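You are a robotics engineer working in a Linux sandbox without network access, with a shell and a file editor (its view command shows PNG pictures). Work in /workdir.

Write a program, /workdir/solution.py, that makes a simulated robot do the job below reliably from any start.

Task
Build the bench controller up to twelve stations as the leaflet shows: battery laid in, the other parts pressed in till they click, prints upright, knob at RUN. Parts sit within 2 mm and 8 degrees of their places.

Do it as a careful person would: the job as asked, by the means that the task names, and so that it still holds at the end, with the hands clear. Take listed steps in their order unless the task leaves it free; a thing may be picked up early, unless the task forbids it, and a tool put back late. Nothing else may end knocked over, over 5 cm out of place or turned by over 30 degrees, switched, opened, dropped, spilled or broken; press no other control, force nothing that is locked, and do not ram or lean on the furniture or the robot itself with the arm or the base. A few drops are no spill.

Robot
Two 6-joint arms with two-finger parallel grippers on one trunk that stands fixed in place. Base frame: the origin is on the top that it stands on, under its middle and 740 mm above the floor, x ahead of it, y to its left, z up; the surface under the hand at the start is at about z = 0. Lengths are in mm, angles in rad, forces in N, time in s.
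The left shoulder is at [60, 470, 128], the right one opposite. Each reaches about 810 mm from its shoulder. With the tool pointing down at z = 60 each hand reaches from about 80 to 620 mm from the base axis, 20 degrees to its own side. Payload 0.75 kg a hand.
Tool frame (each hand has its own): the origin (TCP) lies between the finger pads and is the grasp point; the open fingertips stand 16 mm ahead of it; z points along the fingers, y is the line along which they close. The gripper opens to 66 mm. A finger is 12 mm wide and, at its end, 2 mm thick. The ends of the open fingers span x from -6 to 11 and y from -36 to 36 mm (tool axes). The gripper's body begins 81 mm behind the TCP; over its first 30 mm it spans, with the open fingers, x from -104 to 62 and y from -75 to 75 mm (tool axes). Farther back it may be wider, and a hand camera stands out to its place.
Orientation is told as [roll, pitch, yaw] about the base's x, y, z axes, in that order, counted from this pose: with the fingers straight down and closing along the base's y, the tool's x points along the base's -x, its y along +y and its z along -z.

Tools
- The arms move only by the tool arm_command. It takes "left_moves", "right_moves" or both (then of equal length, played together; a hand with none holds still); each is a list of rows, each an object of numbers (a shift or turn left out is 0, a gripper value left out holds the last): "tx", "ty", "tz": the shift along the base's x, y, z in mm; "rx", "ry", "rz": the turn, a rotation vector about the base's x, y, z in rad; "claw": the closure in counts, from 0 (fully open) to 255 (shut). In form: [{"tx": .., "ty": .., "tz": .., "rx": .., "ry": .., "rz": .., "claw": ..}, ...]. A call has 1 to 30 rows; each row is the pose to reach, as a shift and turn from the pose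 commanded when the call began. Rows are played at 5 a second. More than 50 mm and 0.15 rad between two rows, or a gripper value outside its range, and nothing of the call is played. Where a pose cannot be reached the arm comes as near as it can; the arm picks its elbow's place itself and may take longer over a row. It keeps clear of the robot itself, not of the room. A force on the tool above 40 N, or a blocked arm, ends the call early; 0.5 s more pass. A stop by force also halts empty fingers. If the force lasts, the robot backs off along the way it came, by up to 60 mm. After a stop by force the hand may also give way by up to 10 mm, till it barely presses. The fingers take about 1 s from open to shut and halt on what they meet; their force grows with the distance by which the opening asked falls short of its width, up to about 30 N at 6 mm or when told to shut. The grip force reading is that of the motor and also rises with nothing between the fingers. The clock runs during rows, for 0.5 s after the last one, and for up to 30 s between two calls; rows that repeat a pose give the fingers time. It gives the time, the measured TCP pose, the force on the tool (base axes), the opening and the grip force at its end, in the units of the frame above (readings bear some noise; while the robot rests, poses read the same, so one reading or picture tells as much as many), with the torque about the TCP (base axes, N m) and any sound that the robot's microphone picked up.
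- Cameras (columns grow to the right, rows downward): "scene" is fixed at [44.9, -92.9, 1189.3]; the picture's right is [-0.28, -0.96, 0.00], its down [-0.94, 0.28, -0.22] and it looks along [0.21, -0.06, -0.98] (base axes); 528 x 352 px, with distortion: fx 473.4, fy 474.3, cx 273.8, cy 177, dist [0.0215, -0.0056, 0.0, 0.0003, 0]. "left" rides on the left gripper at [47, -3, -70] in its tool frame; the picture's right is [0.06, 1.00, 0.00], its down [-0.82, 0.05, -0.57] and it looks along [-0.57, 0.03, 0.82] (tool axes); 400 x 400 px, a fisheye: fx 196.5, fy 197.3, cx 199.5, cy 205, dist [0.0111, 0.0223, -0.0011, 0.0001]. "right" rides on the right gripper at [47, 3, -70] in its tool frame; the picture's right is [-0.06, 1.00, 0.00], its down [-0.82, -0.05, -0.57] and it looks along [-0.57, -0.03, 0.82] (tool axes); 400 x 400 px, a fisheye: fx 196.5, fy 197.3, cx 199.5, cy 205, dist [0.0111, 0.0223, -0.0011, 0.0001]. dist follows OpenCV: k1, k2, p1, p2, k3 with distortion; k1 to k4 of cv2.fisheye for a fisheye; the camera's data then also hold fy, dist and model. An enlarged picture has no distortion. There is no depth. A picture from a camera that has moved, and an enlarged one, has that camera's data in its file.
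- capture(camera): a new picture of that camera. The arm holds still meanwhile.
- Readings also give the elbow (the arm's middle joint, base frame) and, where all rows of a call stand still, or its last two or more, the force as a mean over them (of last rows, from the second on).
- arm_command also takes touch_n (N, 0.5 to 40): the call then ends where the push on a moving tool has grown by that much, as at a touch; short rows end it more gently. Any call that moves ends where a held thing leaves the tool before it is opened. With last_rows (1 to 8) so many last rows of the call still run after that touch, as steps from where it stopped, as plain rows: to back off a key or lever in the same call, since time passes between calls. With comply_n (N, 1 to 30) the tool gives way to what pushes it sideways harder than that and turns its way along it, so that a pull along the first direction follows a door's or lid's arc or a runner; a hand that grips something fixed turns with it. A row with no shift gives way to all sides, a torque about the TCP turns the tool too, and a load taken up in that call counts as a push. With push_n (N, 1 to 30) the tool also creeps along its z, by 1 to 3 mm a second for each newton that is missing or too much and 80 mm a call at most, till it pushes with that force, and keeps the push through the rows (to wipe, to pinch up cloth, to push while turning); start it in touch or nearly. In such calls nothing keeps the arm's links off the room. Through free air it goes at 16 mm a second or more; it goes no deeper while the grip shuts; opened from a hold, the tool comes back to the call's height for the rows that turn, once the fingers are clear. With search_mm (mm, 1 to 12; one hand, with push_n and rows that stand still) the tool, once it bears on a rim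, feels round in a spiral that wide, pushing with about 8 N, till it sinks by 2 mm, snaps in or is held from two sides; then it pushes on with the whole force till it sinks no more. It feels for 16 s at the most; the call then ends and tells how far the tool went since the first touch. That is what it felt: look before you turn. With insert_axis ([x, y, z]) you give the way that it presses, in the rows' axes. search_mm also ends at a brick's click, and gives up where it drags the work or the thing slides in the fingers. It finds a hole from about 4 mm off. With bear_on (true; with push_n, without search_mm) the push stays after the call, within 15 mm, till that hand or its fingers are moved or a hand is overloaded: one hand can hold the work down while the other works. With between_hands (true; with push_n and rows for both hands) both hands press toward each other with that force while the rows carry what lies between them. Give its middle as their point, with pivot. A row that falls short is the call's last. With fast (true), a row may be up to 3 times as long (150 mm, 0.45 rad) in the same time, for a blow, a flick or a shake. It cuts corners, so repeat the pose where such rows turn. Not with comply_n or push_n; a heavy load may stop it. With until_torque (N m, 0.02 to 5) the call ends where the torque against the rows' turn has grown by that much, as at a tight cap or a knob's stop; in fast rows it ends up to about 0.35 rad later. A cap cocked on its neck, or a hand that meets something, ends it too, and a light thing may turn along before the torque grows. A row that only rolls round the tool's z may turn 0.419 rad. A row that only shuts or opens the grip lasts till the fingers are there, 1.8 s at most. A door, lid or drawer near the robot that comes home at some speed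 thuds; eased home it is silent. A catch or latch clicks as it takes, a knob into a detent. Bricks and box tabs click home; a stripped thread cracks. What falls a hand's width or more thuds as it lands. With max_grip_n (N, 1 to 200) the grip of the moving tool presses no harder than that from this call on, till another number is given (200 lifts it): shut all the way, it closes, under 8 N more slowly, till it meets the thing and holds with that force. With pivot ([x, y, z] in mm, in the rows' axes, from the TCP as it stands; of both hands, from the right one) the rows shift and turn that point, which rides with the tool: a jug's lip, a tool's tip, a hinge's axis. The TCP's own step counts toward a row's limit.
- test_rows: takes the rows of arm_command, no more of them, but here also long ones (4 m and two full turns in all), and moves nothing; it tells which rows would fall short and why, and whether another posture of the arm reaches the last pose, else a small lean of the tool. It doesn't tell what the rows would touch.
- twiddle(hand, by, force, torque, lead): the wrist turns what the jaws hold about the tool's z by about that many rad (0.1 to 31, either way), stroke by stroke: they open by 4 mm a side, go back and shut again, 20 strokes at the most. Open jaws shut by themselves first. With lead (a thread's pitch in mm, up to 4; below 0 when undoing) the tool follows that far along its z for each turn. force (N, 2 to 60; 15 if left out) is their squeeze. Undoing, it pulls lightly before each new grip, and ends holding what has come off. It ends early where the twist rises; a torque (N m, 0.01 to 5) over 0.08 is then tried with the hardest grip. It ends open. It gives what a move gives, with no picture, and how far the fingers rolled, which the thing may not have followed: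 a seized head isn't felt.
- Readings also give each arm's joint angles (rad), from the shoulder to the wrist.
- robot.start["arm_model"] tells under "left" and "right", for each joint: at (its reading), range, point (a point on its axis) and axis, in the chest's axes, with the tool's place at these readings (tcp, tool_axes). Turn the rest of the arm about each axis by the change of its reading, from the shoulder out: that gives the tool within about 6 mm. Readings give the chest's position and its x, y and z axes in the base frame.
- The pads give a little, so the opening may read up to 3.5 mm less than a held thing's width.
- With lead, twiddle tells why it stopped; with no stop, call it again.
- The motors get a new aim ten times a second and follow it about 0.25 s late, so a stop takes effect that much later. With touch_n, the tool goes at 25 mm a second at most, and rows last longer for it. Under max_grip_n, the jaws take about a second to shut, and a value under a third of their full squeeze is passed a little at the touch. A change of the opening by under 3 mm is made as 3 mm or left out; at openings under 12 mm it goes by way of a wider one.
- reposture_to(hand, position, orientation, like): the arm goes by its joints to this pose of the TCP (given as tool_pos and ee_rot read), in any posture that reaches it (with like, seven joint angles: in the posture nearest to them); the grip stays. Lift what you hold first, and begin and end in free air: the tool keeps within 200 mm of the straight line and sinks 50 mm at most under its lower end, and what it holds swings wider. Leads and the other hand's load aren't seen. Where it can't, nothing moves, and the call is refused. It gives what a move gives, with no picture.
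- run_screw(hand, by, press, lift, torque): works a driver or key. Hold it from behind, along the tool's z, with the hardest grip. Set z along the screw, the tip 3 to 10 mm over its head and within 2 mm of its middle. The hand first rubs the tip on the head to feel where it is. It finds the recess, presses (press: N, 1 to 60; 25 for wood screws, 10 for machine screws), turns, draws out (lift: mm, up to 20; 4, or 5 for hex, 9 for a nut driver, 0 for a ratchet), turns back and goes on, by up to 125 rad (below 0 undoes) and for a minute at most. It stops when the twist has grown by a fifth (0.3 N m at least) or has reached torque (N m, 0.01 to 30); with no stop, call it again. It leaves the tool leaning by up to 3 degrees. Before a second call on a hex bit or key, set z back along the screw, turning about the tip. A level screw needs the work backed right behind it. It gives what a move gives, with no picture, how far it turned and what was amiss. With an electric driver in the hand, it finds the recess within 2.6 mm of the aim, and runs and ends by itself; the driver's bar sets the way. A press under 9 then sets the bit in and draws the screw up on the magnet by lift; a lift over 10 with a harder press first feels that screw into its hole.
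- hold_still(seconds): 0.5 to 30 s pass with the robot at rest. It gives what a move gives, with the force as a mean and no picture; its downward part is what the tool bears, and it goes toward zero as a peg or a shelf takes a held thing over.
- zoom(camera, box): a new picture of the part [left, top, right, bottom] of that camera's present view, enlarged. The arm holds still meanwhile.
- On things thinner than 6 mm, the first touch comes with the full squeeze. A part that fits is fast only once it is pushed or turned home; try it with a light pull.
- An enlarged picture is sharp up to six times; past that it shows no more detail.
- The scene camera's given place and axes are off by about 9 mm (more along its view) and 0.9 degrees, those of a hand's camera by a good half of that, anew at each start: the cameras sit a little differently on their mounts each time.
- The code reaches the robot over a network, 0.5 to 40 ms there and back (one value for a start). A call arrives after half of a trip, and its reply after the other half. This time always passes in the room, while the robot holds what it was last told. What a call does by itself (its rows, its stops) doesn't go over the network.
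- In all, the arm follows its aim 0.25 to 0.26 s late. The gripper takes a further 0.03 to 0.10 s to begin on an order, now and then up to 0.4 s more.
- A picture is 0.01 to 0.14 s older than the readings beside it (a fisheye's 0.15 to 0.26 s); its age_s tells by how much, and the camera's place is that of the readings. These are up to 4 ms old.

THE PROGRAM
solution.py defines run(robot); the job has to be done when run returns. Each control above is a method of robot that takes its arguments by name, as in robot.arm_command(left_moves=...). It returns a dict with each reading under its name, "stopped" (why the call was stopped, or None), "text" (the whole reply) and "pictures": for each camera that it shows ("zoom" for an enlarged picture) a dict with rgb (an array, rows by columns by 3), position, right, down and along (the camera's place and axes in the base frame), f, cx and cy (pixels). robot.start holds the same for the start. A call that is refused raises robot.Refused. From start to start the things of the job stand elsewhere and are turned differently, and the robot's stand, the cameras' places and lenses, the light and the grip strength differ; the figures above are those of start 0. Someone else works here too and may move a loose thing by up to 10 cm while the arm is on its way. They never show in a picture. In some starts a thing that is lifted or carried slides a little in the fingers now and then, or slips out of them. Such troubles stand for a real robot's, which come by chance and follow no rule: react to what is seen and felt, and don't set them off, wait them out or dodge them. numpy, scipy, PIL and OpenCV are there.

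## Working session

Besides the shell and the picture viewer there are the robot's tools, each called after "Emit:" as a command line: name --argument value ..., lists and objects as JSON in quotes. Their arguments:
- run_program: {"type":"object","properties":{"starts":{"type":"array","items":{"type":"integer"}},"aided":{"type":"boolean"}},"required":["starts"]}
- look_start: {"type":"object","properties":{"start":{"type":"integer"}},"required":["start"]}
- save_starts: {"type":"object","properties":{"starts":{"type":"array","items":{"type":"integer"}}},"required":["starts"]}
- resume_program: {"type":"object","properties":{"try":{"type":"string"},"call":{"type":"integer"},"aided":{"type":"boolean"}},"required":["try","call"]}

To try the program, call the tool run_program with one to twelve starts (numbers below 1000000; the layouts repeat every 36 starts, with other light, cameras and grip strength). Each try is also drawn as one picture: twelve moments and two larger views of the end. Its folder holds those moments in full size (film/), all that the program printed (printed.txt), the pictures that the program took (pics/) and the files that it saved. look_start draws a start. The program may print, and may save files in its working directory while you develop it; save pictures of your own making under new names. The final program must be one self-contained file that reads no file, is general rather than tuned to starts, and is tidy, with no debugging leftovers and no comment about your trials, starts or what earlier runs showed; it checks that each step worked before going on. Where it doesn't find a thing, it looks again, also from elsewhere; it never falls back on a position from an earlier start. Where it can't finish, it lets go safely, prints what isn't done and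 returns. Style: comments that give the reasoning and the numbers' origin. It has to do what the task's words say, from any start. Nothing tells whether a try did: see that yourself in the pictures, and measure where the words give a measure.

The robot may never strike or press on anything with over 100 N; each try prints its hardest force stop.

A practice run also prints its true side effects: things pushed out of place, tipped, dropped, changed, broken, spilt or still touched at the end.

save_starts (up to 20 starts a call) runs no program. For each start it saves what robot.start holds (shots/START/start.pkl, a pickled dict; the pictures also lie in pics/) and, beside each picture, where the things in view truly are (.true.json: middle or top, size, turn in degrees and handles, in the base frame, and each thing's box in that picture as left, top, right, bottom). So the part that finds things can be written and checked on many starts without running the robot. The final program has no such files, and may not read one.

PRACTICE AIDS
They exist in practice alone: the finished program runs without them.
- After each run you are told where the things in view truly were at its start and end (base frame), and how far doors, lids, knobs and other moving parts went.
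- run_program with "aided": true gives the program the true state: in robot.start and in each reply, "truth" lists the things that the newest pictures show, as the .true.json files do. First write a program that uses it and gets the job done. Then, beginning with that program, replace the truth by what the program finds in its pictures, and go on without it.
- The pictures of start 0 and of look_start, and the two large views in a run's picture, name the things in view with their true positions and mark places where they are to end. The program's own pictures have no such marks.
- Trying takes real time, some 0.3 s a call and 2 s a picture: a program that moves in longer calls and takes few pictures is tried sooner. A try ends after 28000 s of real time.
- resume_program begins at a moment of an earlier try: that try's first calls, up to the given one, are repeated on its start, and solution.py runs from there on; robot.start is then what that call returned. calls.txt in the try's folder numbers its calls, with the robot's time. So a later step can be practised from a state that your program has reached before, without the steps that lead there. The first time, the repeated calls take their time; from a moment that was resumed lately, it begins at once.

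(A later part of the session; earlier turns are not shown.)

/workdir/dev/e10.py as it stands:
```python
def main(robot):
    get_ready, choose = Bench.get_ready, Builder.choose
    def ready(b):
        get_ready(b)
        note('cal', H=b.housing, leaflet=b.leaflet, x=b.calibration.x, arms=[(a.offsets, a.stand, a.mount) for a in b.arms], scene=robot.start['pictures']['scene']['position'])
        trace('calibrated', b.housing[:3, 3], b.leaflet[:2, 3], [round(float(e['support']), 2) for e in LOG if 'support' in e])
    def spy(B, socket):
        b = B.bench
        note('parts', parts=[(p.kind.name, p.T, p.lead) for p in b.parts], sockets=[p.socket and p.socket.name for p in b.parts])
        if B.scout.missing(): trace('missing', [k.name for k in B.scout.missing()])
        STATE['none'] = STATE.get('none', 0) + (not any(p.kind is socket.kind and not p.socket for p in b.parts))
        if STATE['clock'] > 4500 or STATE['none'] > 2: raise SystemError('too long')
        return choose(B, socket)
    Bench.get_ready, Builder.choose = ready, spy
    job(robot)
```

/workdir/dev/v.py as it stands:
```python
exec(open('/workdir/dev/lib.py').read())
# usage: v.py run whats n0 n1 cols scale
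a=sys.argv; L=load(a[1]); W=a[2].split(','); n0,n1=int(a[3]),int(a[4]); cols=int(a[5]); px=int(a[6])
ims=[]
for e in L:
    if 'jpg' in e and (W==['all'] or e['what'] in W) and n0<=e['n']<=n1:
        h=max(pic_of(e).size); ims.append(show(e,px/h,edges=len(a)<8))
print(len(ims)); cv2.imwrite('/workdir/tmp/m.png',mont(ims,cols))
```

Emit:
run_program --starts '[39,42,50]' --aided true

```text
start 39: the program ran to its end; ended at 637 s after 478 calls; force stops 0; side effects: none; picture: runs/022_start39/film.png
truly, at the start (base frame, mm): backup battery middle [371.0, 459.0, 9.0], turned -79.0 degrees; two-station module middle [467.0, 326.0, 11.0], turned 34.0 degrees; two-station module middle [220.0, 456.0, 11.0], turned -102.0 degrees; two-station module middle [380.0, 398.0, 11.0], turned -175.0 degrees; two-station module middle [128.0, 208.0, 11.0], turned -88.0 degrees; two-station module middle [237.0, 538.0, 11.0], turned 151.0 degrees; two-station module middle [313.0, 560.0, 11.0], turned -60.0 degrees; green terminal block middle [233.0, -354.0, 10.0], turned 144.0 degrees; green terminal block middle [208.0, -269.0, 10.0], turned -178.0 degrees; green terminal block middle [77.0, -295.0, 10.0], turned 53.0 degrees; green terminal block middle [216.0, -187.0, 10.0], turned 134.0 degrees; green terminal block middle [306.0, -405.0, 10.0], turned 61.0 degrees; green terminal block middle [298.0, -131.0, 10.0], turned 133.0 degrees; white terminal block middle [138.0, -75.0, 10.0], turned 135.0 degrees; blue fuse carrier middle [178.0, 361.0, 8.0], turned -42.0 degrees; orange sensor link middle [145.0, 285.0, 9.0], turned -47.0 degrees
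truly, at the end (base frame, mm): backup battery middle [77.0, -150.0, 9.0], turned -162.0 degrees; two-station module middle [152.0, -132.0, 11.0], turned -1.0 degrees; two-station module middle [285.0, 646.0, 11.0], turned -170.0 degrees; two-station module middle [198.0, -120.0, 11.0], turned -107.0 degrees; two-station module middle [74.0, 135.0, 11.0], turned 168.0 degrees; two-station module middle [477.0, 512.0, 11.0], turned -152.0 degrees; two-station module middle [401.0, 614.0, 11.0], turned -142.0 degrees; green terminal block middle [233.0, -354.0, 10.0], turned 144.0 degrees; green terminal block middle [210.0, -227.0, 10.0], turned -3.0 degrees; green terminal block middle [77.0, -295.0, 10.0], turned 53.0 degrees; green terminal block middle [311.0, 362.0, 10.0], turned -12.0 degrees; green terminal block middle [306.0, -405.0, 10.0], turned 61.0 degrees; green terminal block middle [284.0, -135.0, 10.0], turned 93.0 degrees; white terminal block middle [357.0, -203.0, 10.0], turned 146.0 degrees; blue fuse carrier middle [178.0, 361.0, 8.0], turned -42.0 degrees; orange sensor link middle [138.0, 137.0, 9.0], turned 100.0 degrees
At the bay 1: stopped in row 6 (left hand): the held thing left the tool.
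At the bay 1: the battery has slipped from the fingers.
Not done: bay 1, bay 2, bay 3, bay 4, bay 5, bay 6, terminal 1, terminal 2, terminal 3, terminal 4, terminal 5, terminal 6, fuse, common terminal, sensor link, battery, cap 1, cap 2, knob, cover.
Traceback (most recent call last):
  File "solution.py", line 2303, in run
    try: main(Spy(robot))
         ~~~~^^^^^^^^^^^^
  File "solution.py", line 2345, in main
    normal13(robot)
    ~~~~~~~~^^^^^^^
  File "solution.py", line 2321, in main
    job(robot)
    ~~~^^^^^^^
  File "solution.py", line 2262, in run
    builder.build()
    ~~~~~~~~~~~~~^^
  File "solution.py", line 1975, in build
    self.carry = carry = self.choose(socket)
                         ~~~~~~~~~~~^^^^^^^^
  File "solution.py", line 2319, in spy
    return choose(B, socket)
  File "solution.py", line 2343, in rough
    raise SystemError('end')
SystemError: end

start 42: the program ran to its end; ended at 686 s after 482 calls; force stops 0; side effects: none; picture: runs/022_start42/film.png
truly, at the start (base frame, mm): backup battery middle [372.0, 281.0, 9.0], turned -49.0 degrees; two-station module middle [568.0, 399.0, 11.0], turned -131.0 degrees; two-station module middle [128.0, 97.0, 11.0], turned -9.0 degrees; two-station module middle [111.0, 197.0, 11.0], turned -45.0 degrees; two-station module middle [260.0, 367.0, 11.0], turned 166.0 degrees; two-station module middle [233.0, 530.0, 11.0], turned -20.0 degrees; two-station module middle [407.0, 388.0, 11.0], turned -98.0 degrees; green terminal block middle [113.0, -348.0, 10.0], turned -98.0 degrees; green terminal block middle [120.0, -215.0, 10.0], turned 140.0 degrees; green terminal block middle [385.0, -185.0, 10.0], turned -129.0 degrees; green terminal block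 middle [293.0, -319.0, 10.0], turned -50.0 degrees; green terminal block middle [154.0, -23.0, 10.0], turned 143.0 degrees; green terminal block middle [336.0, -459.0, 10.0], turned -175.0 degrees; white terminal block middle [423.0, -377.0, 10.0], turned -110.0 degrees; blue fuse carrier middle [161.0, 378.0, 8.0], turned -98.0 degrees; orange sensor link middle [267.0, 259.0, 9.0], turned -129.0 degrees
truly, at the end (base frame, mm): backup battery middle [362.0, 311.0, 9.0], turned -48.0 degrees; two-station module middle [423.0, 565.0, 16.0], turned -24.0 degrees; two-station module middle [87.0, 58.0, 11.0], turned 9.0 degrees; two-station module middle [89.0, 254.0, 11.0], turned -141.0 degrees; two-station module middle [178.0, 163.0, 11.0], turned 9.0 degrees; two-station module middle [71.0, 133.0, 11.0], turned -147.0 degrees; two-station module middle [182.0, 47.0, 11.0], turned 63.0 degrees; green terminal block middle [113.0, -348.0, 10.0], turned -98.0 degrees; green terminal block middle [90.0, -45.0, 10.0], turned 16.0 degrees; green terminal block middle [133.0, 89.0, 10.0], turned 109.0 degrees; green terminal block middle [293.0, -319.0, 10.0], turned -50.0 degrees; green terminal block middle [162.0, -17.0, 10.0], turned -79.0 degrees; green terminal block middle [336.0, -459.0, 10.0], turned -175.0 degrees; white terminal block middle [438.0, -374.0, 10.0], turned -138.0 degrees; blue fuse carrier middle [435.0, 446.0, 8.0], turned -18.0 degrees; orange sensor link middle [509.0, 526.0, 9.0], turned 114.0 degrees
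At the bay 1: stopped in row 4 (left hand): the held thing left the tool.
At the bay 1: the module has slipped from the fingers.
At the bay 1: the module is not where it was.
At the bay 1: the fingers did not shut squarely on the white block.
Not done: bay 1, bay 2, bay 3, bay 4, bay 5, bay 6, terminal 1, terminal 2, terminal 3, terminal 4, terminal 5, terminal 6, fuse, common terminal, sensor link, battery, cap 1, cap 2, knob, cover.
Traceback (most recent call last):
  File "solution.py", line 2303, in run
    try: main(Spy(robot))
         ~~~~^^^^^^^^^^^^
  File "solution.py", line 2345, in main
    normal13(robot)
    ~~~~~~~~^^^^^^^
  File "solution.py", line 2321, in main
    job(robot)
    ~~~^^^^^^^
  File "solution.py", line 2262, in run
    builder.build()
    ~~~~~~~~~~~~~^^
  File "solution.py", line 1975, in build
    self.carry = carry = self.choose(socket)
                         ~~~~~~~~~~~^^^^^^^^
  File "solution.py", line 2319, in spy
    return choose(B, socket)
  File "solution.py", line 2343, in rough
    raise SystemError('end')
SystemError: end

start 50: the program ran to its end; ended at 537 s after 402 calls; force stops 0; side effects: none; picture: runs/022_start50/film.png
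truly, at the start (base frame, mm): backup battery middle [453.0, 406.0, 9.0], turned 67.0 degrees; two-station module middle [198.0, 274.0, 11.0], turned 177.0 degrees; two-station module middle [477.0, 317.0, 11.0], turned -158.0 degrees; two-station module middle [594.0, 500.0, 11.0], turned 109.0 degrees; two-station module middle [426.0, 512.0, 11.0], turned -7.0 degrees; two-station module middle [206.0, 590.0, 11.0], turned 175.0 degrees; two-station module middle [540.0, 277.0, 11.0], turned 38.0 degrees; green terminal block middle [189.0, -124.0, 10.0], turned -81.0 degrees; green terminal block middle [307.0, -362.0, 10.0], turned -48.0 degrees; green terminal block middle [473.0, -113.0, 10.0], turned 27.0 degrees; green terminal block middle [420.0, -119.0, 10.0], turned -107.0 degrees; green terminal block middle [558.0, 35.0, 10.0], turned -172.0 degrees; green terminal block middle [157.0, 50.0, 10.0], turned -175.0 degrees; white terminal block middle [91.0, -209.0, 10.0], turned 45.0 degrees; blue fuse carrier middle [142.0, 373.0, 8.0], turned -159.0 degrees; orange sensor link middle [358.0, 311.0, 9.0], turned 92.0 degrees
truly, at the end (base frame, mm): backup battery middle [172.0, -15.0, 9.0], turned -19.0 degrees; two-station module middle [171.0, 119.0, 11.0], turned -129.0 degrees; two-station module middle [480.0, 320.0, 11.0], turned -166.0 degrees; two-station module middle [406.0, 573.0, 11.0], turned -121.0 degrees; two-station module middle [73.0, 71.0, 11.0], turned -39.0 degrees; two-station module middle [90.0, 132.0, 11.0], turned -112.0 degrees; two-station module middle [72.0, -130.0, 11.0], turned 0.0 degrees; green terminal block middle [189.0, -124.0, 10.0], turned -81.0 degrees; green terminal block middle [307.0, -362.0,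 10.0], turned -48.0 degrees; green terminal block middle [473.0, -113.0, 10.0], turned 27.0 degrees; green terminal block middle [420.0, -119.0, 10.0], turned -107.0 degrees; green terminal block middle [138.0, 78.0, 10.0], turned -67.0 degrees; green terminal block middle [159.0, 58.0, 10.0], turned 154.0 degrees; white terminal block middle [160.0, -77.0, 10.0], turned -178.0 degrees; blue fuse carrier middle [142.0, 373.0, 8.0], turned -159.0 degrees; orange sensor link middle [383.0, 359.0, 9.0], turned 28.0 degrees
At the bay 1: the left arm fell short.
At the bay 1: the fingers did not shut squarely on the module.
Not done: bay 1, bay 2, bay 3, bay 4, bay 5, bay 6, terminal 1, terminal 2, terminal 3, terminal 4, terminal 5, terminal 6, fuse, common terminal, sensor link, battery, cap 1, cap 2, knob, cover.
Traceback (most recent call last):
  File "solution.py", line 2303, in run
    try: main(Spy(robot))
         ~~~~^^^^^^^^^^^^
  File "solution.py", line 2345, in main
    normal13(robot)
    ~~~~~~~~^^^^^^^
  File "solution.py", line 2321, in main
    job(robot)
    ~~~^^^^^^^
  File "solution.py", line 2262, in run
    builder.build()
    ~~~~~~~~~~~~~^^
  File "solution.py", line 1975, in build
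    self.carry = carry = self.choose(socket)
                         ~~~~~~~~~~~^^^^^^^^
  File "solution.py", line 2319, in spy
    return choose(B, socket)
  File "solution.py", line 2343, in rough
    raise SystemError('end')
SystemError: end
```

```bash
cd /workdir && for s in 39 42 50; do grep -E "ROUGH|shut|SETBACK| put " runs/022_start$s/trace.txt | awk '/ROUGH/{printf "\n%s %s %s %s %s %s %s %s %s %s %s %s", $1,$4,$5,$6,$7,$8,$9,$10,$11,$12,$13,$14} /shut [0-9]/{printf " | shut %s", $4} /SETBACK/{printf " | SB %s %s %s", $(NF-2),$(NF-1),$NF}'; done
```

```text
173 module w 27.0 twist 19 skew 11 tilt 33   | shut 29.5
188 module w 27.0 twist 20 skew 0 tilt 8   | shut 21.1
204 battery w 31.0 twist 18 skew 8 tilt 14   | shut 25.7 | SB left the tool | SB from the fingers | shut 42.7
238 battery w 29.0 twist 12 skew -8 tilt 17   | shut 25.2
255 module w 49.0 twist 25 skew 3 tilt 20   | shut 47.5
272 module w 23.0 twist 4 skew 11 tilt 37   | shut 22.3
290 fuse carrier w 29.0 twist 29 skew -4 tilt 12 
296 module w 29.0 twist 24 skew -3 tilt 20   | shut 21.4
313 cap w 23.0 twist 41 skew -16 tilt 16   | shut 24.0
332 sensor link w 21.0 twist 19 skew -20 tilt 21  | shut 16.8
348 module w 47.0 twist 11 skew -4 tilt 36   | shut 43.7
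365 cap w 23.0 twist 0 skew -3 tilt 12   | shut 21.8
384 white block w 23.0 twist 33 skew 8 tilt 44  | shut 14.9
401 green block w 21.0 twist 18 skew -3 tilt 16  | shut 21.4
418 green block w 23.0 twist 41 skew 15 tilt 28  | shut 20.2
440 green block w 17.0 twist 2 skew 15 tilt 17  | shut 14.9
457 knob w 15.0 twist 21 skew -3 tilt 24   | shut 10.6
148 module w 23.0 twist 6 skew 7 tilt 8   | shut 22.0
164 cap w 25.0 twist 30 skew -16 tilt 25   | shut 23.8
180 module w 35.0 twist 37 skew 3 tilt 24   | shut 40.3 | SB left the tool | SB from the fingers | shut 42.9
217 module w 23.0 twist 6 skew 0 tilt 44   | shut 21.2
233 module w 29.0 twist 23 skew -4 tilt 20   | shut 20.9
250 fuse carrier w 35.0 twist 16 skew -3 tilt 44  | shut 29.3
266 module w 49.0 twist 24 skew -8 tilt 29   | shut 48.7
282 cap w 23.0 twist 35 skew -3 tilt 44   | shut 22.6
298 battery w 29.0 twist 12 skew -11 tilt 49   | shut 25.2
316 sensor link w 17.0 twist 9 skew 24 tilt 45  | shut 15.1
333 module w 27.0 twist 19 skew 16 tilt 16   | shut 22.9
349 module w 27.0 twist 17 skew -8 tilt 14   | SB where it was | shut 42.9
383 module w 45.0 twist 32 skew 0 tilt 12   | shut 47.0
398 green block w 21.0 twist 18 skew 8 tilt 17  | shut 15.1
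415 knob w 23.0 twist 40 skew 15 tilt 19   | shut 11.6
434 green block w 21.0 twist 19 skew 4 tilt 5  | shut 14.8
452 green block w 19.0 twist 16 skew -19 tilt 23  | shut 17.7
468 white block w 23.0 twist 31 skew -19 tilt 47  | shut 0.0 | SB the white block
157 module w 33.0 twist 33 skew 3 tilt 32   | shut 21.6
173 module w 29.0 twist 24 skew -16 tilt 42   | shut 24.8
190 module w 47.0 twist 39 skew 0 tilt 40   | shut 20.9
206 battery w 31.0 twist 19 skew 11 tilt 12   | shut 26.5
221 cap w 23.0 twist 2 skew 12 tilt 19   | shut 23.0
237 fuse carrier w 31.0 twist 33 skew -3 tilt 36  | SB arm fell short
239 cap w 23.0 twist 0 skew -4 tilt 40   | shut 22.3
255 module w 23.0 twist 6 skew 11 tilt 26   | shut 30.1 | SB on the module
265 sensor link w 17.0 twist 2 skew -20 tilt 37  | shut 14.7
280 module w 47.0 twist 40 skew -4 tilt 8   | shut 21.2
297 module w 25.0 twist 12 skew -11 tilt 12   | shut 20.7
317 green block w 21.0 twist 42 skew -12 tilt 23  | shut 25.5
336 green block w 25.0 twist 36 skew 19 tilt 40  | shut 15.0
358 knob w 39.0 twist 11 skew 3 tilt 20   | shut 37.0
378 green block w 21.0 twist 21 skew -3 tilt 20 
385 white block w 21.0 twist 39 skew 12 tilt 12  | shut 25.3
```

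```bash
cd /workdir && export OMP_NUM_THREADS=1 && awk '$1>=349 && $1<=383' runs/022_start42/trace.txt | cut -c1-200; awk '$1>=204 && $1<=222' runs/022_start39/trace.txt | cut -c1-200; python dev/v.py 022_start42 all 349 372 4 300; cat src/*.py dev/harness.py dev/e10.py > solution.py
```

```text
 349  475.3 plan cost 11.5
 349  475.3 ROUGH module w 27.0 twist 17 skew -8 tilt 14
 349  475.3 CARRY bay 1 left w 27.0 [124.7  99.2  11. ] -> [101.  60.  11.] tilts [14, 14] lead 88
 352  479.6 second look False 88.19662757958214
 359  491.6 SETBACK bay 1 the module is not where it was
 365  495.6 plan cost 9.5
 365  495.6 CARRY bay 1 left w 44 [ 80.9 -56.5  11.4] -> [ 98.9 263.   11. ] tilts [13, 13] lead 46
 371  517.6 pre 0.80 [ 0.  -0.   0.1  0.  -0.1  0.1] miss [ 1.6 -1.  20.8] 62.1
 376  523.1 shut 42.9 32.1 [0.4 0.  0.1]
 379  529.5 put [ 1.2  0.4  2.   0.1 -0.2  0.4] 2.3
 383  533.3 plan cost 12.9
 383  533.3 ROUGH module w 45.0 twist 32 skew 0 tilt 12
 383  533.3 CARRY bay 1 left w 45.0 [118.7 109.1  10.9] -> [69. 60. 11.] tilts [12, 12] lead 55
 204  218.1 plan cost 8.5
 204  218.1 ROUGH battery w 31.0 twist 18 skew 8 tilt 14
 204  218.1 CARRY bay 1 left w 31.0 [365.5 457.2   8.7] -> [ 84.2 106.3   0. ] tilts [14, 14] lead 91
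 210  225.2 pre 0.81 [-0.2 -0.  -0.   0.   0.  -0.1] miss [ 3.3 -1.3 20.4] 49.0
 212  227.9 shut 25.7 32.8 [ 0.1 -0.  -0.3]
 213  230.1    > stopped in row 6 (left hand): the held thing left the tool; the commanded pose is now the measured one
 213  230.1 SETBACK bay 1 stopped in row 6 (left hand): the held thing left the tool
 214  231.6 SETBACK bay 1 the battery has slipped from the fingers
 222  235.7 plan cost 10.4
 222  235.7 CARRY bay 1 left w 44 [123.8 208.   10.8] -> [ 83.9 127.   11. ] tilts [13, 13] lead 57
10
```

View /workdir/tmp/m.png

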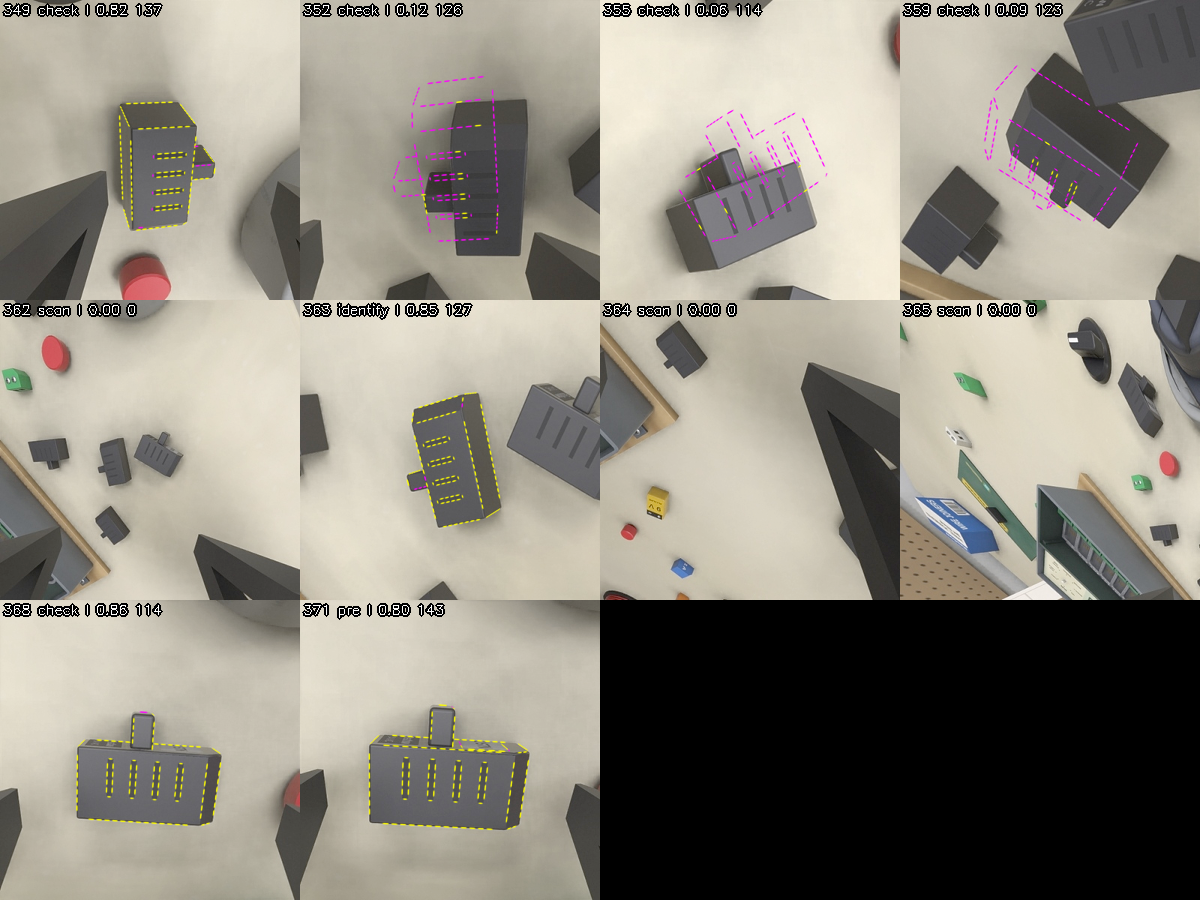

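Emit:
run_program --starts '[46,82,86,51,53,80]' --aided true

```text
start 46: the program ran to its end; ended at 1925 s after 1519 calls; force stops 1, the hardest at 40 N; side effects: none; picture: runs/023_start46/film.png
truly, at the start (base frame, mm): backup battery middle [382.0, 360.0, 9.0], turned -72.0 degrees; two-station module middle [510.0, 3.0, 11.0], turned 46.0 degrees; two-station module middle [374.0, 281.0, 11.0], turned 180.0 degrees; two-station module middle [384.0, 493.0, 11.0], turned -49.0 degrees; two-station module middle [110.0, 105.0, 11.0], turned -78.0 degrees; two-station module middle [454.0, 214.0, 11.0], turned -153.0 degrees; two-station module middle [321.0, 138.0, 11.0], turned 128.0 degrees; green terminal block middle [203.0, -435.0, 10.0], turned -171.0 degrees; green terminal block middle [248.0, -477.0, 10.0], turned -129.0 degrees; green terminal block middle [161.0, -125.0, 10.0], turned 118.0 degrees; green terminal block middle [487.0, -257.0, 10.0], turned -91.0 degrees; green terminal block middle [417.0, -399.0, 10.0], turned 150.0 degrees; green terminal block middle [313.0, -389.0, 10.0], turned 120.0 degrees; white terminal block middle [313.0, -266.0, 10.0], turned -22.0 degrees; blue fuse carrier middle [172.0, 290.0, 8.0], turned -169.0 degrees; orange sensor link middle [533.0, 88.0, 9.0], turned -165.0 degrees
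truly, at the end (base frame, mm): backup battery middle [422.0, 61.0, 77.0], turned -90.0 degrees; two-station module middle [319.0, -84.0, 62.0], turned -90.0 degrees; two-station module middle [319.0, -144.0, 62.0], turned -90.0 degrees; two-station module middle [319.0, -24.0, 62.0], turned -90.0 degrees; two-station module middle [319.0, -114.0, 62.0], turned -90.0 degrees; two-station module middle [319.0, -54.0, 62.0], turned -90.0 degrees; green terminal block middle [272.0, -24.0, 68.0], turned -91.0 degrees; green terminal block middle [272.0, -144.0, 68.0], turned -90.0 degrees; green terminal block middle [272.0, -174.0, 68.0], turned -91.0 degrees; white terminal block middle [272.0, 6.0, 68.0], turned -90.0 degrees; blue fuse carrier middle [319.0, 6.0, 57.0], turned -90.0 degrees; orange sensor link middle [358.0, 60.0, 77.0], turned -90.0 degrees; red blanking cap middle [269.0, 60.0, 77.0], turned -135.0 degrees; red blanking cap middle [311.0, 61.0, 77.0], turned 137.0 degrees; selector knob middle [413.0, -138.0, 88.0], turned -90.0 degrees; wiring cover middle [303.0, -83.0, 91.0], turned -90.0 degrees
At the bay 6: the module is not where it was.
At the bay 6: the fingers did not get round the module.
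At the bay 6: stopped in row 6 (left hand): the force on the tool passed its limit at 40 N (the readings are from after the stop).
At the bay 6: the fingers did not get round the module.
At the terminal 3: the green block is not home.
At the cover: the cover is not home.
All parts are fitted.

start 82: the program ran to its end; ended at 1373 s after 1030 calls; force stops 0; side effects: none; picture: runs/023_start82/film.png
truly, at the start (base frame, mm): backup battery middle [382.0, 360.0, 9.0], turned -72.0 degrees; two-station module middle [510.0, 2.0, 11.0], turned 46.0 degrees; two-station module middle [374.0, 281.0, 11.0], turned 180.0 degrees; two-station module middle [384.0, 493.0, 11.0], turned -49.0 degrees; two-station module middle [110.0, 105.0, 11.0], turned -78.0 degrees; two-station module middle [455.0, 214.0, 11.0], turned -153.0 degrees; two-station module middle [321.0, 138.0, 11.0], turned 128.0 degrees; green terminal block middle [203.0, -435.0, 10.0], turned -171.0 degrees; green terminal block middle [248.0, -477.0, 10.0], turned -129.0 degrees; green terminal block middle [161.0, -125.0, 10.0], turned 118.0 degrees; green terminal block middle [487.0, -257.0, 10.0], turned -91.0 degrees; green terminal block middle [417.0, -399.0, 10.0], turned 150.0 degrees; green terminal block middle [313.0, -389.0, 10.0], turned 120.0 degrees; white terminal block middle [313.0, -266.0, 10.0], turned -22.0 degrees; blue fuse carrier middle [172.0, 290.0, 8.0], turned -169.0 degrees; orange sensor link middle [533.0, 88.0, 9.0], turned -165.0 degrees
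truly, at the end (base frame, mm): backup battery middle [421.0, 61.0, 77.0], turned -90.0 degrees; two-station module middle [319.0, -174.0, 62.0], turned -90.0 degrees; two-station module middle [319.0, -84.0, 62.0], turned -90.0 degrees; two-station module middle [319.0, -144.0, 62.0], turned -90.0 degrees; two-station module middle [319.0, -24.0, 62.0], turned -90.0 degrees; two-station module middle [319.0, -114.0, 62.0], turned -90.0 degrees; two-station module middle [319.0, -54.0, 62.0], turned -90.0 degrees; green terminal block middle [272.0, -24.0, 68.0], turned -91.0 degrees; green terminal block middle [272.0, -174.0, 68.0], turned -90.0 degrees; green terminal block middle [272.0, -84.0, 68.0], turned -90.0 degrees; blue fuse carrier middle [319.0, 6.0, 57.0], turned -90.0 degrees; orange sensor link middle [358.0, 60.0, 77.0], turned -90.0 degrees; red blanking cap middle [269.0, 60.0, 77.0], turned -74.0 degrees; red blanking cap middle [311.0, 60.0, 77.0], turned -102.0 degrees; selector knob middle [413.0, -138.0, 88.0], turned -89.0 degrees; wiring cover middle [303.0, -84.0, 91.0], turned -90.0 degrees
At the bay 4: the module is not where it was.
At the bay 6: the fingers did not get round the module.
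All parts are fitted.

start 86: the program ran to its end; ended at 1391 s after 1055 calls; force stops 2, the hardest at 40 N; side effects: none; picture: runs/023_start86/film.png
truly, at the start (base frame, mm): backup battery middle [453.0, 406.0, 9.0], turned 67.0 degrees; two-station module middle [198.0, 274.0, 11.0], turned 177.0 degrees; two-station module middle [477.0, 317.0, 11.0], turned -158.0 degrees; two-station module middle [594.0, 500.0, 11.0], turned 109.0 degrees; two-station module middle [426.0, 512.0, 11.0], turned -7.0 degrees; two-station module middle [206.0, 590.0, 11.0], turned 175.0 degrees; two-station module middle [540.0, 277.0, 11.0], turned 38.0 degrees; green terminal block middle [189.0, -124.0, 10.0], turned -81.0 degrees; green terminal block middle [307.0, -362.0, 10.0], turned -48.0 degrees; green terminal block middle [473.0, -113.0, 10.0], turned 27.0 degrees; green terminal block middle [420.0, -119.0, 10.0], turned -107.0 degrees; green terminal block middle [558.0, 35.0, 10.0], turned -172.0 degrees; green terminal block middle [157.0, 50.0, 10.0], turned -175.0 degrees; white terminal block middle [91.0, -209.0, 10.0], turned 45.0 degrees; blue fuse carrier middle [142.0, 373.0, 8.0], turned -159.0 degrees; orange sensor link middle [358.0, 311.0, 9.0], turned 92.0 degrees
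truly, at the end (base frame, mm): backup battery middle [421.0, 210.0, 77.0], turned -90.0 degrees; two-station module middle [319.0, 6.0, 62.0], turned -90.0 degrees; two-station module middle [319.0, 126.0, 62.0], turned -90.0 degrees; two-station module middle [319.0, -24.0, 62.0], turned -90.0 degrees; two-station module middle [319.0, 36.0, 62.0], turned -90.0 degrees; two-station module middle [319.0, 66.0, 62.0], turned -90.0 degrees; two-station module middle [319.0, 96.0, 62.0], turned -90.0 degrees; green terminal block middle [272.0, 96.0, 68.0], turned -90.0 degrees; green terminal block middle [272.0, 126.0, 68.0], turned -91.0 degrees; blue fuse carrier middle [319.0, 156.0, 57.0], turned -90.0 degrees; orange sensor link middle [358.0, 210.0, 77.0], turned -90.0 degrees; red blanking cap middle [311.0, 210.0, 77.0], turned 166.0 degrees; red blanking cap middle [269.0, 210.0, 77.0], turned 134.0 degrees; selector knob middle [413.0, 12.0, 88.0], turned -90.0 degrees; wiring cover middle [303.0, 66.0, 91.0], turned -90.0 degrees
All parts are fitted.

start 51: the program ran to its end; ended at 1463 s after 1049 calls; force stops 0; side effects: none; picture: runs/023_start51/film.png
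truly, at the start (base frame, mm): backup battery middle [532.0, 24.0, 9.0], turned -50.0 degrees; two-station module middle [245.0, 259.0, 11.0], turned -129.0 degrees; two-station module middle [541.0, 116.0, 11.0], turned -128.0 degrees; two-station module middle [393.0, 179.0, 11.0], turned 35.0 degrees; two-station module middle [174.0, 66.0, 11.0], turned 13.0 degrees; two-station module middle [184.0, 398.0, 11.0], turned -165.0 degrees; two-station module middle [271.0, 429.0, 11.0], turned 163.0 degrees; green terminal block middle [202.0, -79.0, 10.0], turned -4.0 degrees; green terminal block middle [198.0, -15.0, 10.0], turned 113.0 degrees; green terminal block middle [189.0, -398.0, 10.0], turned -117.0 degrees; green terminal block middle [134.0, -124.0, 10.0], turned 66.0 degrees; green terminal block middle [226.0, -363.0, 10.0], turned -100.0 degrees; green terminal block middle [414.0, -290.0, 10.0], turned -56.0 degrees; white terminal block middle [231.0, -490.0, 10.0], turned -18.0 degrees; blue fuse carrier middle [549.0, 399.0, 8.0], turned 11.0 degrees; orange sensor link middle [484.0, 292.0, 9.0], turned -159.0 degrees
truly, at the end (base frame, mm): backup battery middle [421.0, 60.0, 77.0], turned -90.0 degrees; two-station module middle [319.0, -54.0, 62.0], turned -90.0 degrees; two-station module middle [319.0, -144.0, 62.0], turned -90.0 degrees; two-station module middle [319.0, -84.0, 62.0], turned -90.0 degrees; two-station module middle [319.0, -24.0, 62.0], turned -90.0 degrees; two-station module middle [319.0, -174.0, 62.0], turned -89.0 degrees; two-station module middle [319.0, -114.0, 62.0], turned -90.0 degrees; green terminal block middle [272.0, -84.0, 68.0], turned -90.0 degrees; green terminal block middle [272.0, -24.0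, 68.0], turned -90.0 degrees; green terminal block middle [272.0, -54.0, 68.0], turned -91.0 degrees; green terminal block middle [272.0, -174.0, 68.0], turned -90.0 degrees; orange sensor link middle [358.0, 60.0, 77.0], turned -90.0 degrees; red blanking cap middle [269.0, 60.0, 77.0], turned -32.0 degrees; red blanking cap middle [311.0, 60.0, 77.0], turned -146.0 degrees; selector knob middle [413.0, -138.0, 88.0], turned -90.0 degrees; wiring cover middle [303.0, -84.0, 91.0], turned -90.0 degrees
At the bay 1: the module has slid in the fingers.
At the bay 6: the module is not where it was.
At the fuse: the fuse carrier has slid in the fingers.
At the cap 1: the cap has slid in the fingers.
All parts are fitted.

start 53: the program ran to its end; ended at 1883 s after 1326 calls; force stops 2, the hardest at 40 N; side effects: none; picture: runs/023_start53/film.png
truly, at the start (base frame, mm): backup battery middle [439.0, 378.0, 9.0], turned 81.0 degrees; two-station module middle [580.0, 422.0, 11.0], turned 149.0 degrees; two-station module middle [415.0, 264.0, 11.0], turned -110.0 degrees; two-station module middle [154.0, 255.0, 11.0], turned -14.0 degrees; two-station module middle [262.0, 301.0, 11.0], turned 79.0 degrees; two-station module middle [44.0, 272.0, 11.0], turned 101.0 degrees; two-station module middle [536.0, 152.0, 11.0], turned 123.0 degrees; green terminal block middle [204.0, -271.0, 10.0], turned -151.0 degrees; green terminal block middle [311.0, -156.0, 10.0], turned -178.0 degrees; green terminal block middle [186.0, -391.0, 10.0], turned 143.0 degrees; green terminal block middle [534.0, -73.0, 10.0], turned -20.0 degrees; green terminal block middle [170.0, 97.0, 10.0], turned -56.0 degrees; green terminal block middle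 [146.0, 15.0, 10.0], turned 6.0 degrees; white terminal block middle [178.0, -29.0, 10.0], turned 66.0 degrees; blue fuse carrier middle [226.0, 517.0, 8.0], turned 67.0 degrees; orange sensor link middle [239.0, 356.0, 9.0], turned 137.0 degrees
truly, at the end (base frame, mm): backup battery middle [422.0, 160.0, 77.0], turned -90.0 degrees; two-station module middle [319.0, -74.0, 62.0], turned -90.0 degrees; two-station module middle [319.0, -14.0, 62.0], turned -90.0 degrees; two-station module middle [319.0, 76.0, 62.0], turned -90.0 degrees; two-station module middle [319.0, 16.0, 62.0], turned -90.0 degrees; two-station module middle [319.0, 46.0, 62.0], turned -90.0 degrees; two-station module middle [319.0, -44.0, 62.0], turned -90.0 degrees; green terminal block middle [272.0, -74.0, 68.0], turned -90.0 degrees; green terminal block middle [272.0, 46.0, 68.0], turned -91.0 degrees; green terminal block middle [272.0, 76.0, 68.0], turned -91.0 degrees; white terminal block middle [272.0, 106.0, 68.0], turned -90.0 degrees; blue fuse carrier middle [319.0, 106.0, 57.0], turned -90.0 degrees; orange sensor link middle [358.0, 160.0, 77.0], turned -90.0 degrees; red blanking cap middle [269.0, 160.0, 77.0], turned -156.0 degrees; red blanking cap middle [311.0, 160.0, 77.0], turned 75.0 degrees; selector knob middle [413.0, -38.0, 88.0], turned -90.0 degrees
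At the bay 4: the module is not where it was.
At the fuse: the left arm fell short.
At the fuse: the left arm fell short.
At the fuse: the left arm fell short.
At the fuse: the left arm fell short.
At the fuse: the left arm fell short.
At the common terminal: the white block is not home.
At the knob: the right arm fell short.
At the knob: the right arm fell short.
At the knob: the right arm fell short.
At the knob: the right arm fell short.
At the knob: the right arm fell short.
At the knob: the right arm fell short.
All parts are fitted.

start 80: the program ran to its end; ended at 1385 s after 984 calls; force stops 0; side effects: none; picture: runs/023_start80/film.png
truly, at the start (base frame, mm): backup battery middle [533.0, 28.0, 9.0], turned -92.0 degrees; two-station module middle [271.0, 196.0, 11.0], turned -16.0 degrees; two-station module middle [335.0, 257.0, 11.0], turned -72.0 degrees; two-station module middle [264.0, 295.0, 11.0], turned 119.0 degrees; two-station module middle [537.0, -168.0, 11.0], turned 143.0 degrees; two-station module middle [510.0, 176.0, 11.0], turned 43.0 degrees; two-station module middle [338.0, 186.0, 11.0], turned 84.0 degrees; green terminal block middle [206.0, -42.0, 10.0], turned -76.0 degrees; green terminal block middle [557.0, -296.0, 10.0], turned -62.0 degrees; green terminal block middle [269.0, -248.0, 10.0], turned 178.0 degrees; green terminal block middle [326.0, -354.0, 10.0], turned -82.0 degrees; green terminal block middle [295.0, -314.0, 10.0], turned 180.0 degrees; green terminal block middle [72.0, -328.0, 10.0], turned 160.0 degrees; white terminal block middle [160.0, -238.0, 10.0], turned -125.0 degrees; blue fuse carrier middle [102.0, 201.0, 8.0], turned -104.0 degrees; orange sensor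 link middle [185.0, 318.0, 9.0], turned 97.0 degrees
truly, at the end (base frame, mm): backup battery middle [421.0, 60.0, 77.0], turned -90.0 degrees; two-station module middle [319.0, -174.0, 62.0], turned -90.0 degrees; two-station module middle [319.0, -84.0, 62.0], turned -90.0 degrees; two-station module middle [319.0, -54.0, 62.0], turned -90.0 degrees; two-station module middle [319.0, -144.0, 62.0], turned -90.0 degrees; two-station module middle [319.0, -114.0, 62.0], turned -90.0 degrees; two-station module middle [319.0, -24.0, 62.0], turned -90.0 degrees; green terminal block middle [272.0, -24.0, 68.0], turned -90.0 degrees; green terminal block middle [272.0, -174.0, 68.0], turned -90.0 degrees; green terminal block middle [272.0, -144.0, 68.0], turned -90.0 degrees; green terminal block middle [272.0, -114.0, 68.0], turned -91.0 degrees; white terminal block middle [272.0, 6.0, 68.0], turned -90.0 degrees; blue fuse carrier middle [319.0, 6.0, 57.0], turned -90.0 degrees; orange sensor link middle [358.0, 60.0, 77.0], turned -90.0 degrees; red blanking cap middle [311.0, 60.0, 77.0], turned 38.0 degrees; red blanking cap middle [269.0, 60.0, 77.0], turned -134.0 degrees
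All parts are fitted.
```

```bash
cd /workdir && cp -r src tmp/src_023 && grep -E "CARRY bay 6|SHOVE|SETBACK|rummage" runs/023_start46/trace.txt | cut -c1-170; echo; grep -E "CARRY bay 6|SHOVE|SETBACK|rummage" runs/023_start82/trace.txt | cut -c1-170; echo;  grep -E "CARRY (fuse|knob|common)|SHOVE|SETBACK|rummage|out of reach" runs/023_start53/trace.txt | cut -c1-260
```

```text
 507  632.1 SETBACK bay 6 the module is not where it was
 573  705.5 rummage module [ 164.9 -487.9   34. ] [ 162.9 -489.9   36. ] 0.47 [ 150.  -501.2   14.8] ev 44 0
 592  735.6 rummage module [ 164.9 -487.9   34. ] [ 136.9 -543.9   36. ] 0.47 [ 120.3 -554.4   31.8] ev -9 0
 734  836.1 CARRY bay 6 left w 22 [536.7  93.6   8.4] -> [430. 465.   0.] tilts [52, 51] lead 48
 753  868.4 SHOVE right [514.3   8.4  11.1] [514.8 -36.8  12. ] [514.5  -6.8  12. ] [-0.   0.4 -0.9]
 765  903.8 CARRY bay 6 left w 29.0 [513.6  19.   11.5] -> [183.  -28.9  11. ] tilts [35, 35] lead 102
 775  920.9 SETBACK bay 6 the fingers did not get round the module
 777  924.4 SETBACK bay 6 stopped in row 6 (left hand): the force on the tool passed its limit at 40 N (the readings are from after the stop)
 781  930.4 SHOVE right [512.8  13.9  11.2] [513.3 -31.3  12. ] [513.   -1.3  12. ] [-0.   0.4 -0.9]
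 793  960.6 CARRY bay 6 left w 25.0 [512.1  24.5  11.8] -> [ 85. 166.  11.] tilts [28, 28] lead 90
 804  978.5 SETBACK bay 6 the fingers did not get round the module
 808  983.3 CARRY bay 6 left w 31.0 [512.9  25.1  11.2] -> [191. -15.  11.] tilts [16, 16] lead 53
 829 1019.0 CARRY bay 6 right w 44 [168.4 -17.3  10.7] -> [ 398.9 -592.    11. ] tilts [0, 0] lead 52
 847 1065.1 CARRY bay 6 right w 6 [ 385.1 -600.    12. ] -> [ 85. -75.   0.] tilts [39, 51] lead 68
 865 1097.7 CARRY bay 6 right w 6 [ 85.2 -66.1  16.3] -> [ 325.5 -169.7   46. ] tilts [0, 0] lead 96
 998 1261.4 SETBACK terminal 3 the green block is not home
1034 1305.9 rummage green block [277.3 -80.5  78. ] [281.3 -78.5  76. ] 0.68 [277.3 -78.9  70.6] ev 439 6
1438 1813.2 SETBACK cover the cover is not home
1474 1858.8 rummage cover [308.3 -80.2  78. ] [ 306.3 -156.2  112. ] 0.45 [307.  -84.2  94.9] ev 3312 6

 391  516.0 SETBACK bay 4 the module is not where it was
 483  646.0 CARRY bay 6 left w 22 [537.   94.8   8.9] -> [340. 225.   0.] tilts [52, 51] lead 65
 504  680.1 SHOVE right [515.2   9.1  11.5] [515.7 -36.1  12. ] [515.3  -6.1  12. ] [ 0.   0.4 -0.9]
 516  714.4 CARRY bay 6 left w 31.0 [514.4  20.6  11.7] -> [191. -15.  11.] tilts [16, 16] lead 100
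 528  734.2 SETBACK bay 6 the fingers did not get round the module
 532  738.9 CARRY bay 6 left w 31.0 [514.8  19.6  10.8] -> [183.  -28.9  11. ] tilts [35, 35] lead 50
 551  767.9 CARRY bay 6 right w 44 [170.4  -5.9  11.4] -> [ 413.9 -592.    11. ] tilts [0, 0] lead 50
 572  819.4 CARRY bay 6 right w 6 [ 397.6 -600.1   11.6] -> [ 85. -75.   0.] tilts [39, 51] lead 48
 589  847.8 CARRY bay 6 right w 6 [ 88.  -75.4  15.8] -> [ 326.  -169.3   46.1] tilts [0, 0] lead 119

 357  521.5 SETBACK bay 4 the module is not where it was
 733 1035.5 CARRY fuse left w 30 [225.4 518.2   7.9] -> [100. 105.   0.] tilts [52, 39] lead 45
 738 1047.6    > left hand out of reach, approached as far as the arm can: row 3 (row 3: the arm would meet the robot's body; short by 9.0 mm and 0.0 rad)
 738 1047.6 SETBACK fuse the left arm fell short
 738 1047.6 CARRY fuse left w 30 [225.5 517.9   7.7] -> [115. 105.   0.] tilts [38, 51] lead 91
 746 1060.4    > left hand out of reach, approached as far as the arm can: row 1 (row 1: the arm would meet the robot's body; short by 6.0 mm and 0.0 rad)
 746 1060.4 SETBACK fuse the left arm fell short
 747 1062.1 CARRY fuse left w 30 [225.9 517.5   7.7] -> [100. 105.   0.] tilts [51, 39] lead 0
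 754 1076.2 CARRY fuse left w 30 [225.7 517.6   8. ] -> [100. 105.   0.] tilts [51, 39] lead 105
 758 1084.8    > left hand out of reach, approached as far as the arm can: row 2 (row 2: the arm would meet the robot's body; short by 3.0 mm and 0.0 rad)
 758 1084.8 SETBACK fuse the left arm fell short
 758 1084.8 CARRY fuse left w 30 [225.4 517.9   7.7] -> [100. 105.   0.] tilts [38, 51] lead 117
 766 1097.8    > left hand out of reach, approached as far as the arm can: row 1 (row 1: the arm would meet the robot's body; short by 6.0 mm and 0.0 rad)
 766 1097.8 SETBACK fuse the left arm fell short
 767 1099.5 CARRY fuse left w 30 [225.7 517.5   7.8] -> [100. 105.   0.] tilts [51, 39] lead 0
 774 1113.9 CARRY fuse left w 30 [225.4 517.7   7.9] -> [100. 105.   0.] tilts [51, 39] lead 91
 778 1122.6    > left hand out of reach, approached as far as the arm can: row 3 (row 3: the arm would meet the robot's body; short by 7.0 mm and 0.0 rad)
 778 1122.6 SETBACK fuse the left arm fell short
 779 1124.3 CARRY fuse left w 21 [225.4 517.9   7.7] -> [420.2 579.1   8. ] tilts [13, 13] lead 117
 794 1160.6 CARRY fuse left w 30 [416.  568.3   7.3] -> [415. 570.   0.] tilts [39, 51] lead 3
 800 1171.9 CARRY fuse left w 30 [415.4 569.2   7.4] -> [115. 105.   0.] tilts [39, 51] lead 67
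 817 1200.6 CARRY fuse left w 30 [113.9 106.8  10.5] -> [318.  106.5  46. ] tilts [13, 13] lead 39
 844 1235.4 CARRY common terminal left w 16 [176.5 -27.7   8.8] -> [271.  106.6  58. ] tilts [0, 0] lead 30
 898 1303.9 SETBACK common terminal the white block is not home
 935 1352.2 rummage white block [270.9 107.   78. ] [270.9 109.   76. ] 0.94 [270.7 107.8  70.2] ev 482 6
 935 1352.2 CARRY common terminal left w 16 [270.7 107.8  70.2] -> [145.   0.   0.] tilts [7, 13] lead 0
 947 1382.9 CARRY common terminal left w 16 [144.5  -0.3   9.5] -> [271.  106.6  58. ] tilts [0, 0] lead 25
1103 1565.8 CARRY knob right w 37.5 [ 542.5 -175.    10.2] -> [411.6 -37.7  79. ] tilts [0, 0] lead 50
1121 1593.3    > right hand out of reach, approached as far as the arm can: row 4 (row 4: the arm is stretched; short by 4.0 mm and 0.07 rad)
1121 1593.3 SETBACK knob the right arm fell short
1130 1607.5 CARRY knob right w 37.5 [ 542.3 -175.2   10.4] -> [411.6 -37.7  79. ] tilts [0, 0] lead 51
1143 1624.2    > right hand out of reach, approached as far as the arm can: row 2 (row 2: the arm is stretched; short by 4.0 mm and 0.07 rad)
1143 1624.2 SETBACK knob the right arm fell short
1152 1638.0 CARRY knob right w 37.5 [ 543.1 -176.2   10.2] -> [411.6 -37.7  79. ] tilts [0, 0] lead 44
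1166 1656.8    > right hand out of reach, approached as far as the arm can: row 20 (row 20: the arm is stretched; short by 5.0 mm and 0.07 rad)
1166 1656.8 SETBACK knob the right arm fell short
1175 1670.0 CARRY knob right w 37.5 [ 541.7 -175.2   10.5] -> [411.6 -37.7  79. ] tilts [0, 0] lead 46
1190 1693.8    > right hand out of reach, approached as far as the arm can: row 20 (row 20: the arm is stretched; short by 6.0 mm and 0.07 rad)
1190 1693.8 SETBACK knob the right arm fell short
1198 1706.5 CARRY knob right w 37.5 [ 540.6 -175.4   10.3] -> [411.6 -37.7  79. ] tilts [0, 0] lead 44
1214 1731.9    > right hand out of reach, approached as far as the arm can: row 20 (row 20: the arm is stretched; short by 8.0 mm and 0.14 rad)
1214 1731.9 SETBACK knob the right arm fell short
1221 1743.7 CARRY knob right w 37.5 [ 538.2 -176.6   10.7] -> [411.6 -37.7  79. ] tilts [0, 0] lead 38
1235 1763.6    > right hand out of reach, approached as far as the arm can: row 3 (row 3: the arm is stretched; short by 4.0 mm and 0.07 rad)
1235 1763.6 SETBACK knob the right arm fell short
1244 1777.7 CARRY knob right w 10.4 [ 538.6 -177.5   10.5] -> [145.   0.   0.] tilts [13, 13] lead 42
1260 1802.7 CARRY knob right w 10.4 [146.8  -0.5  10.3] -> [411.6 -37.7  79. ] tilts [0, 0] lead 48
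```

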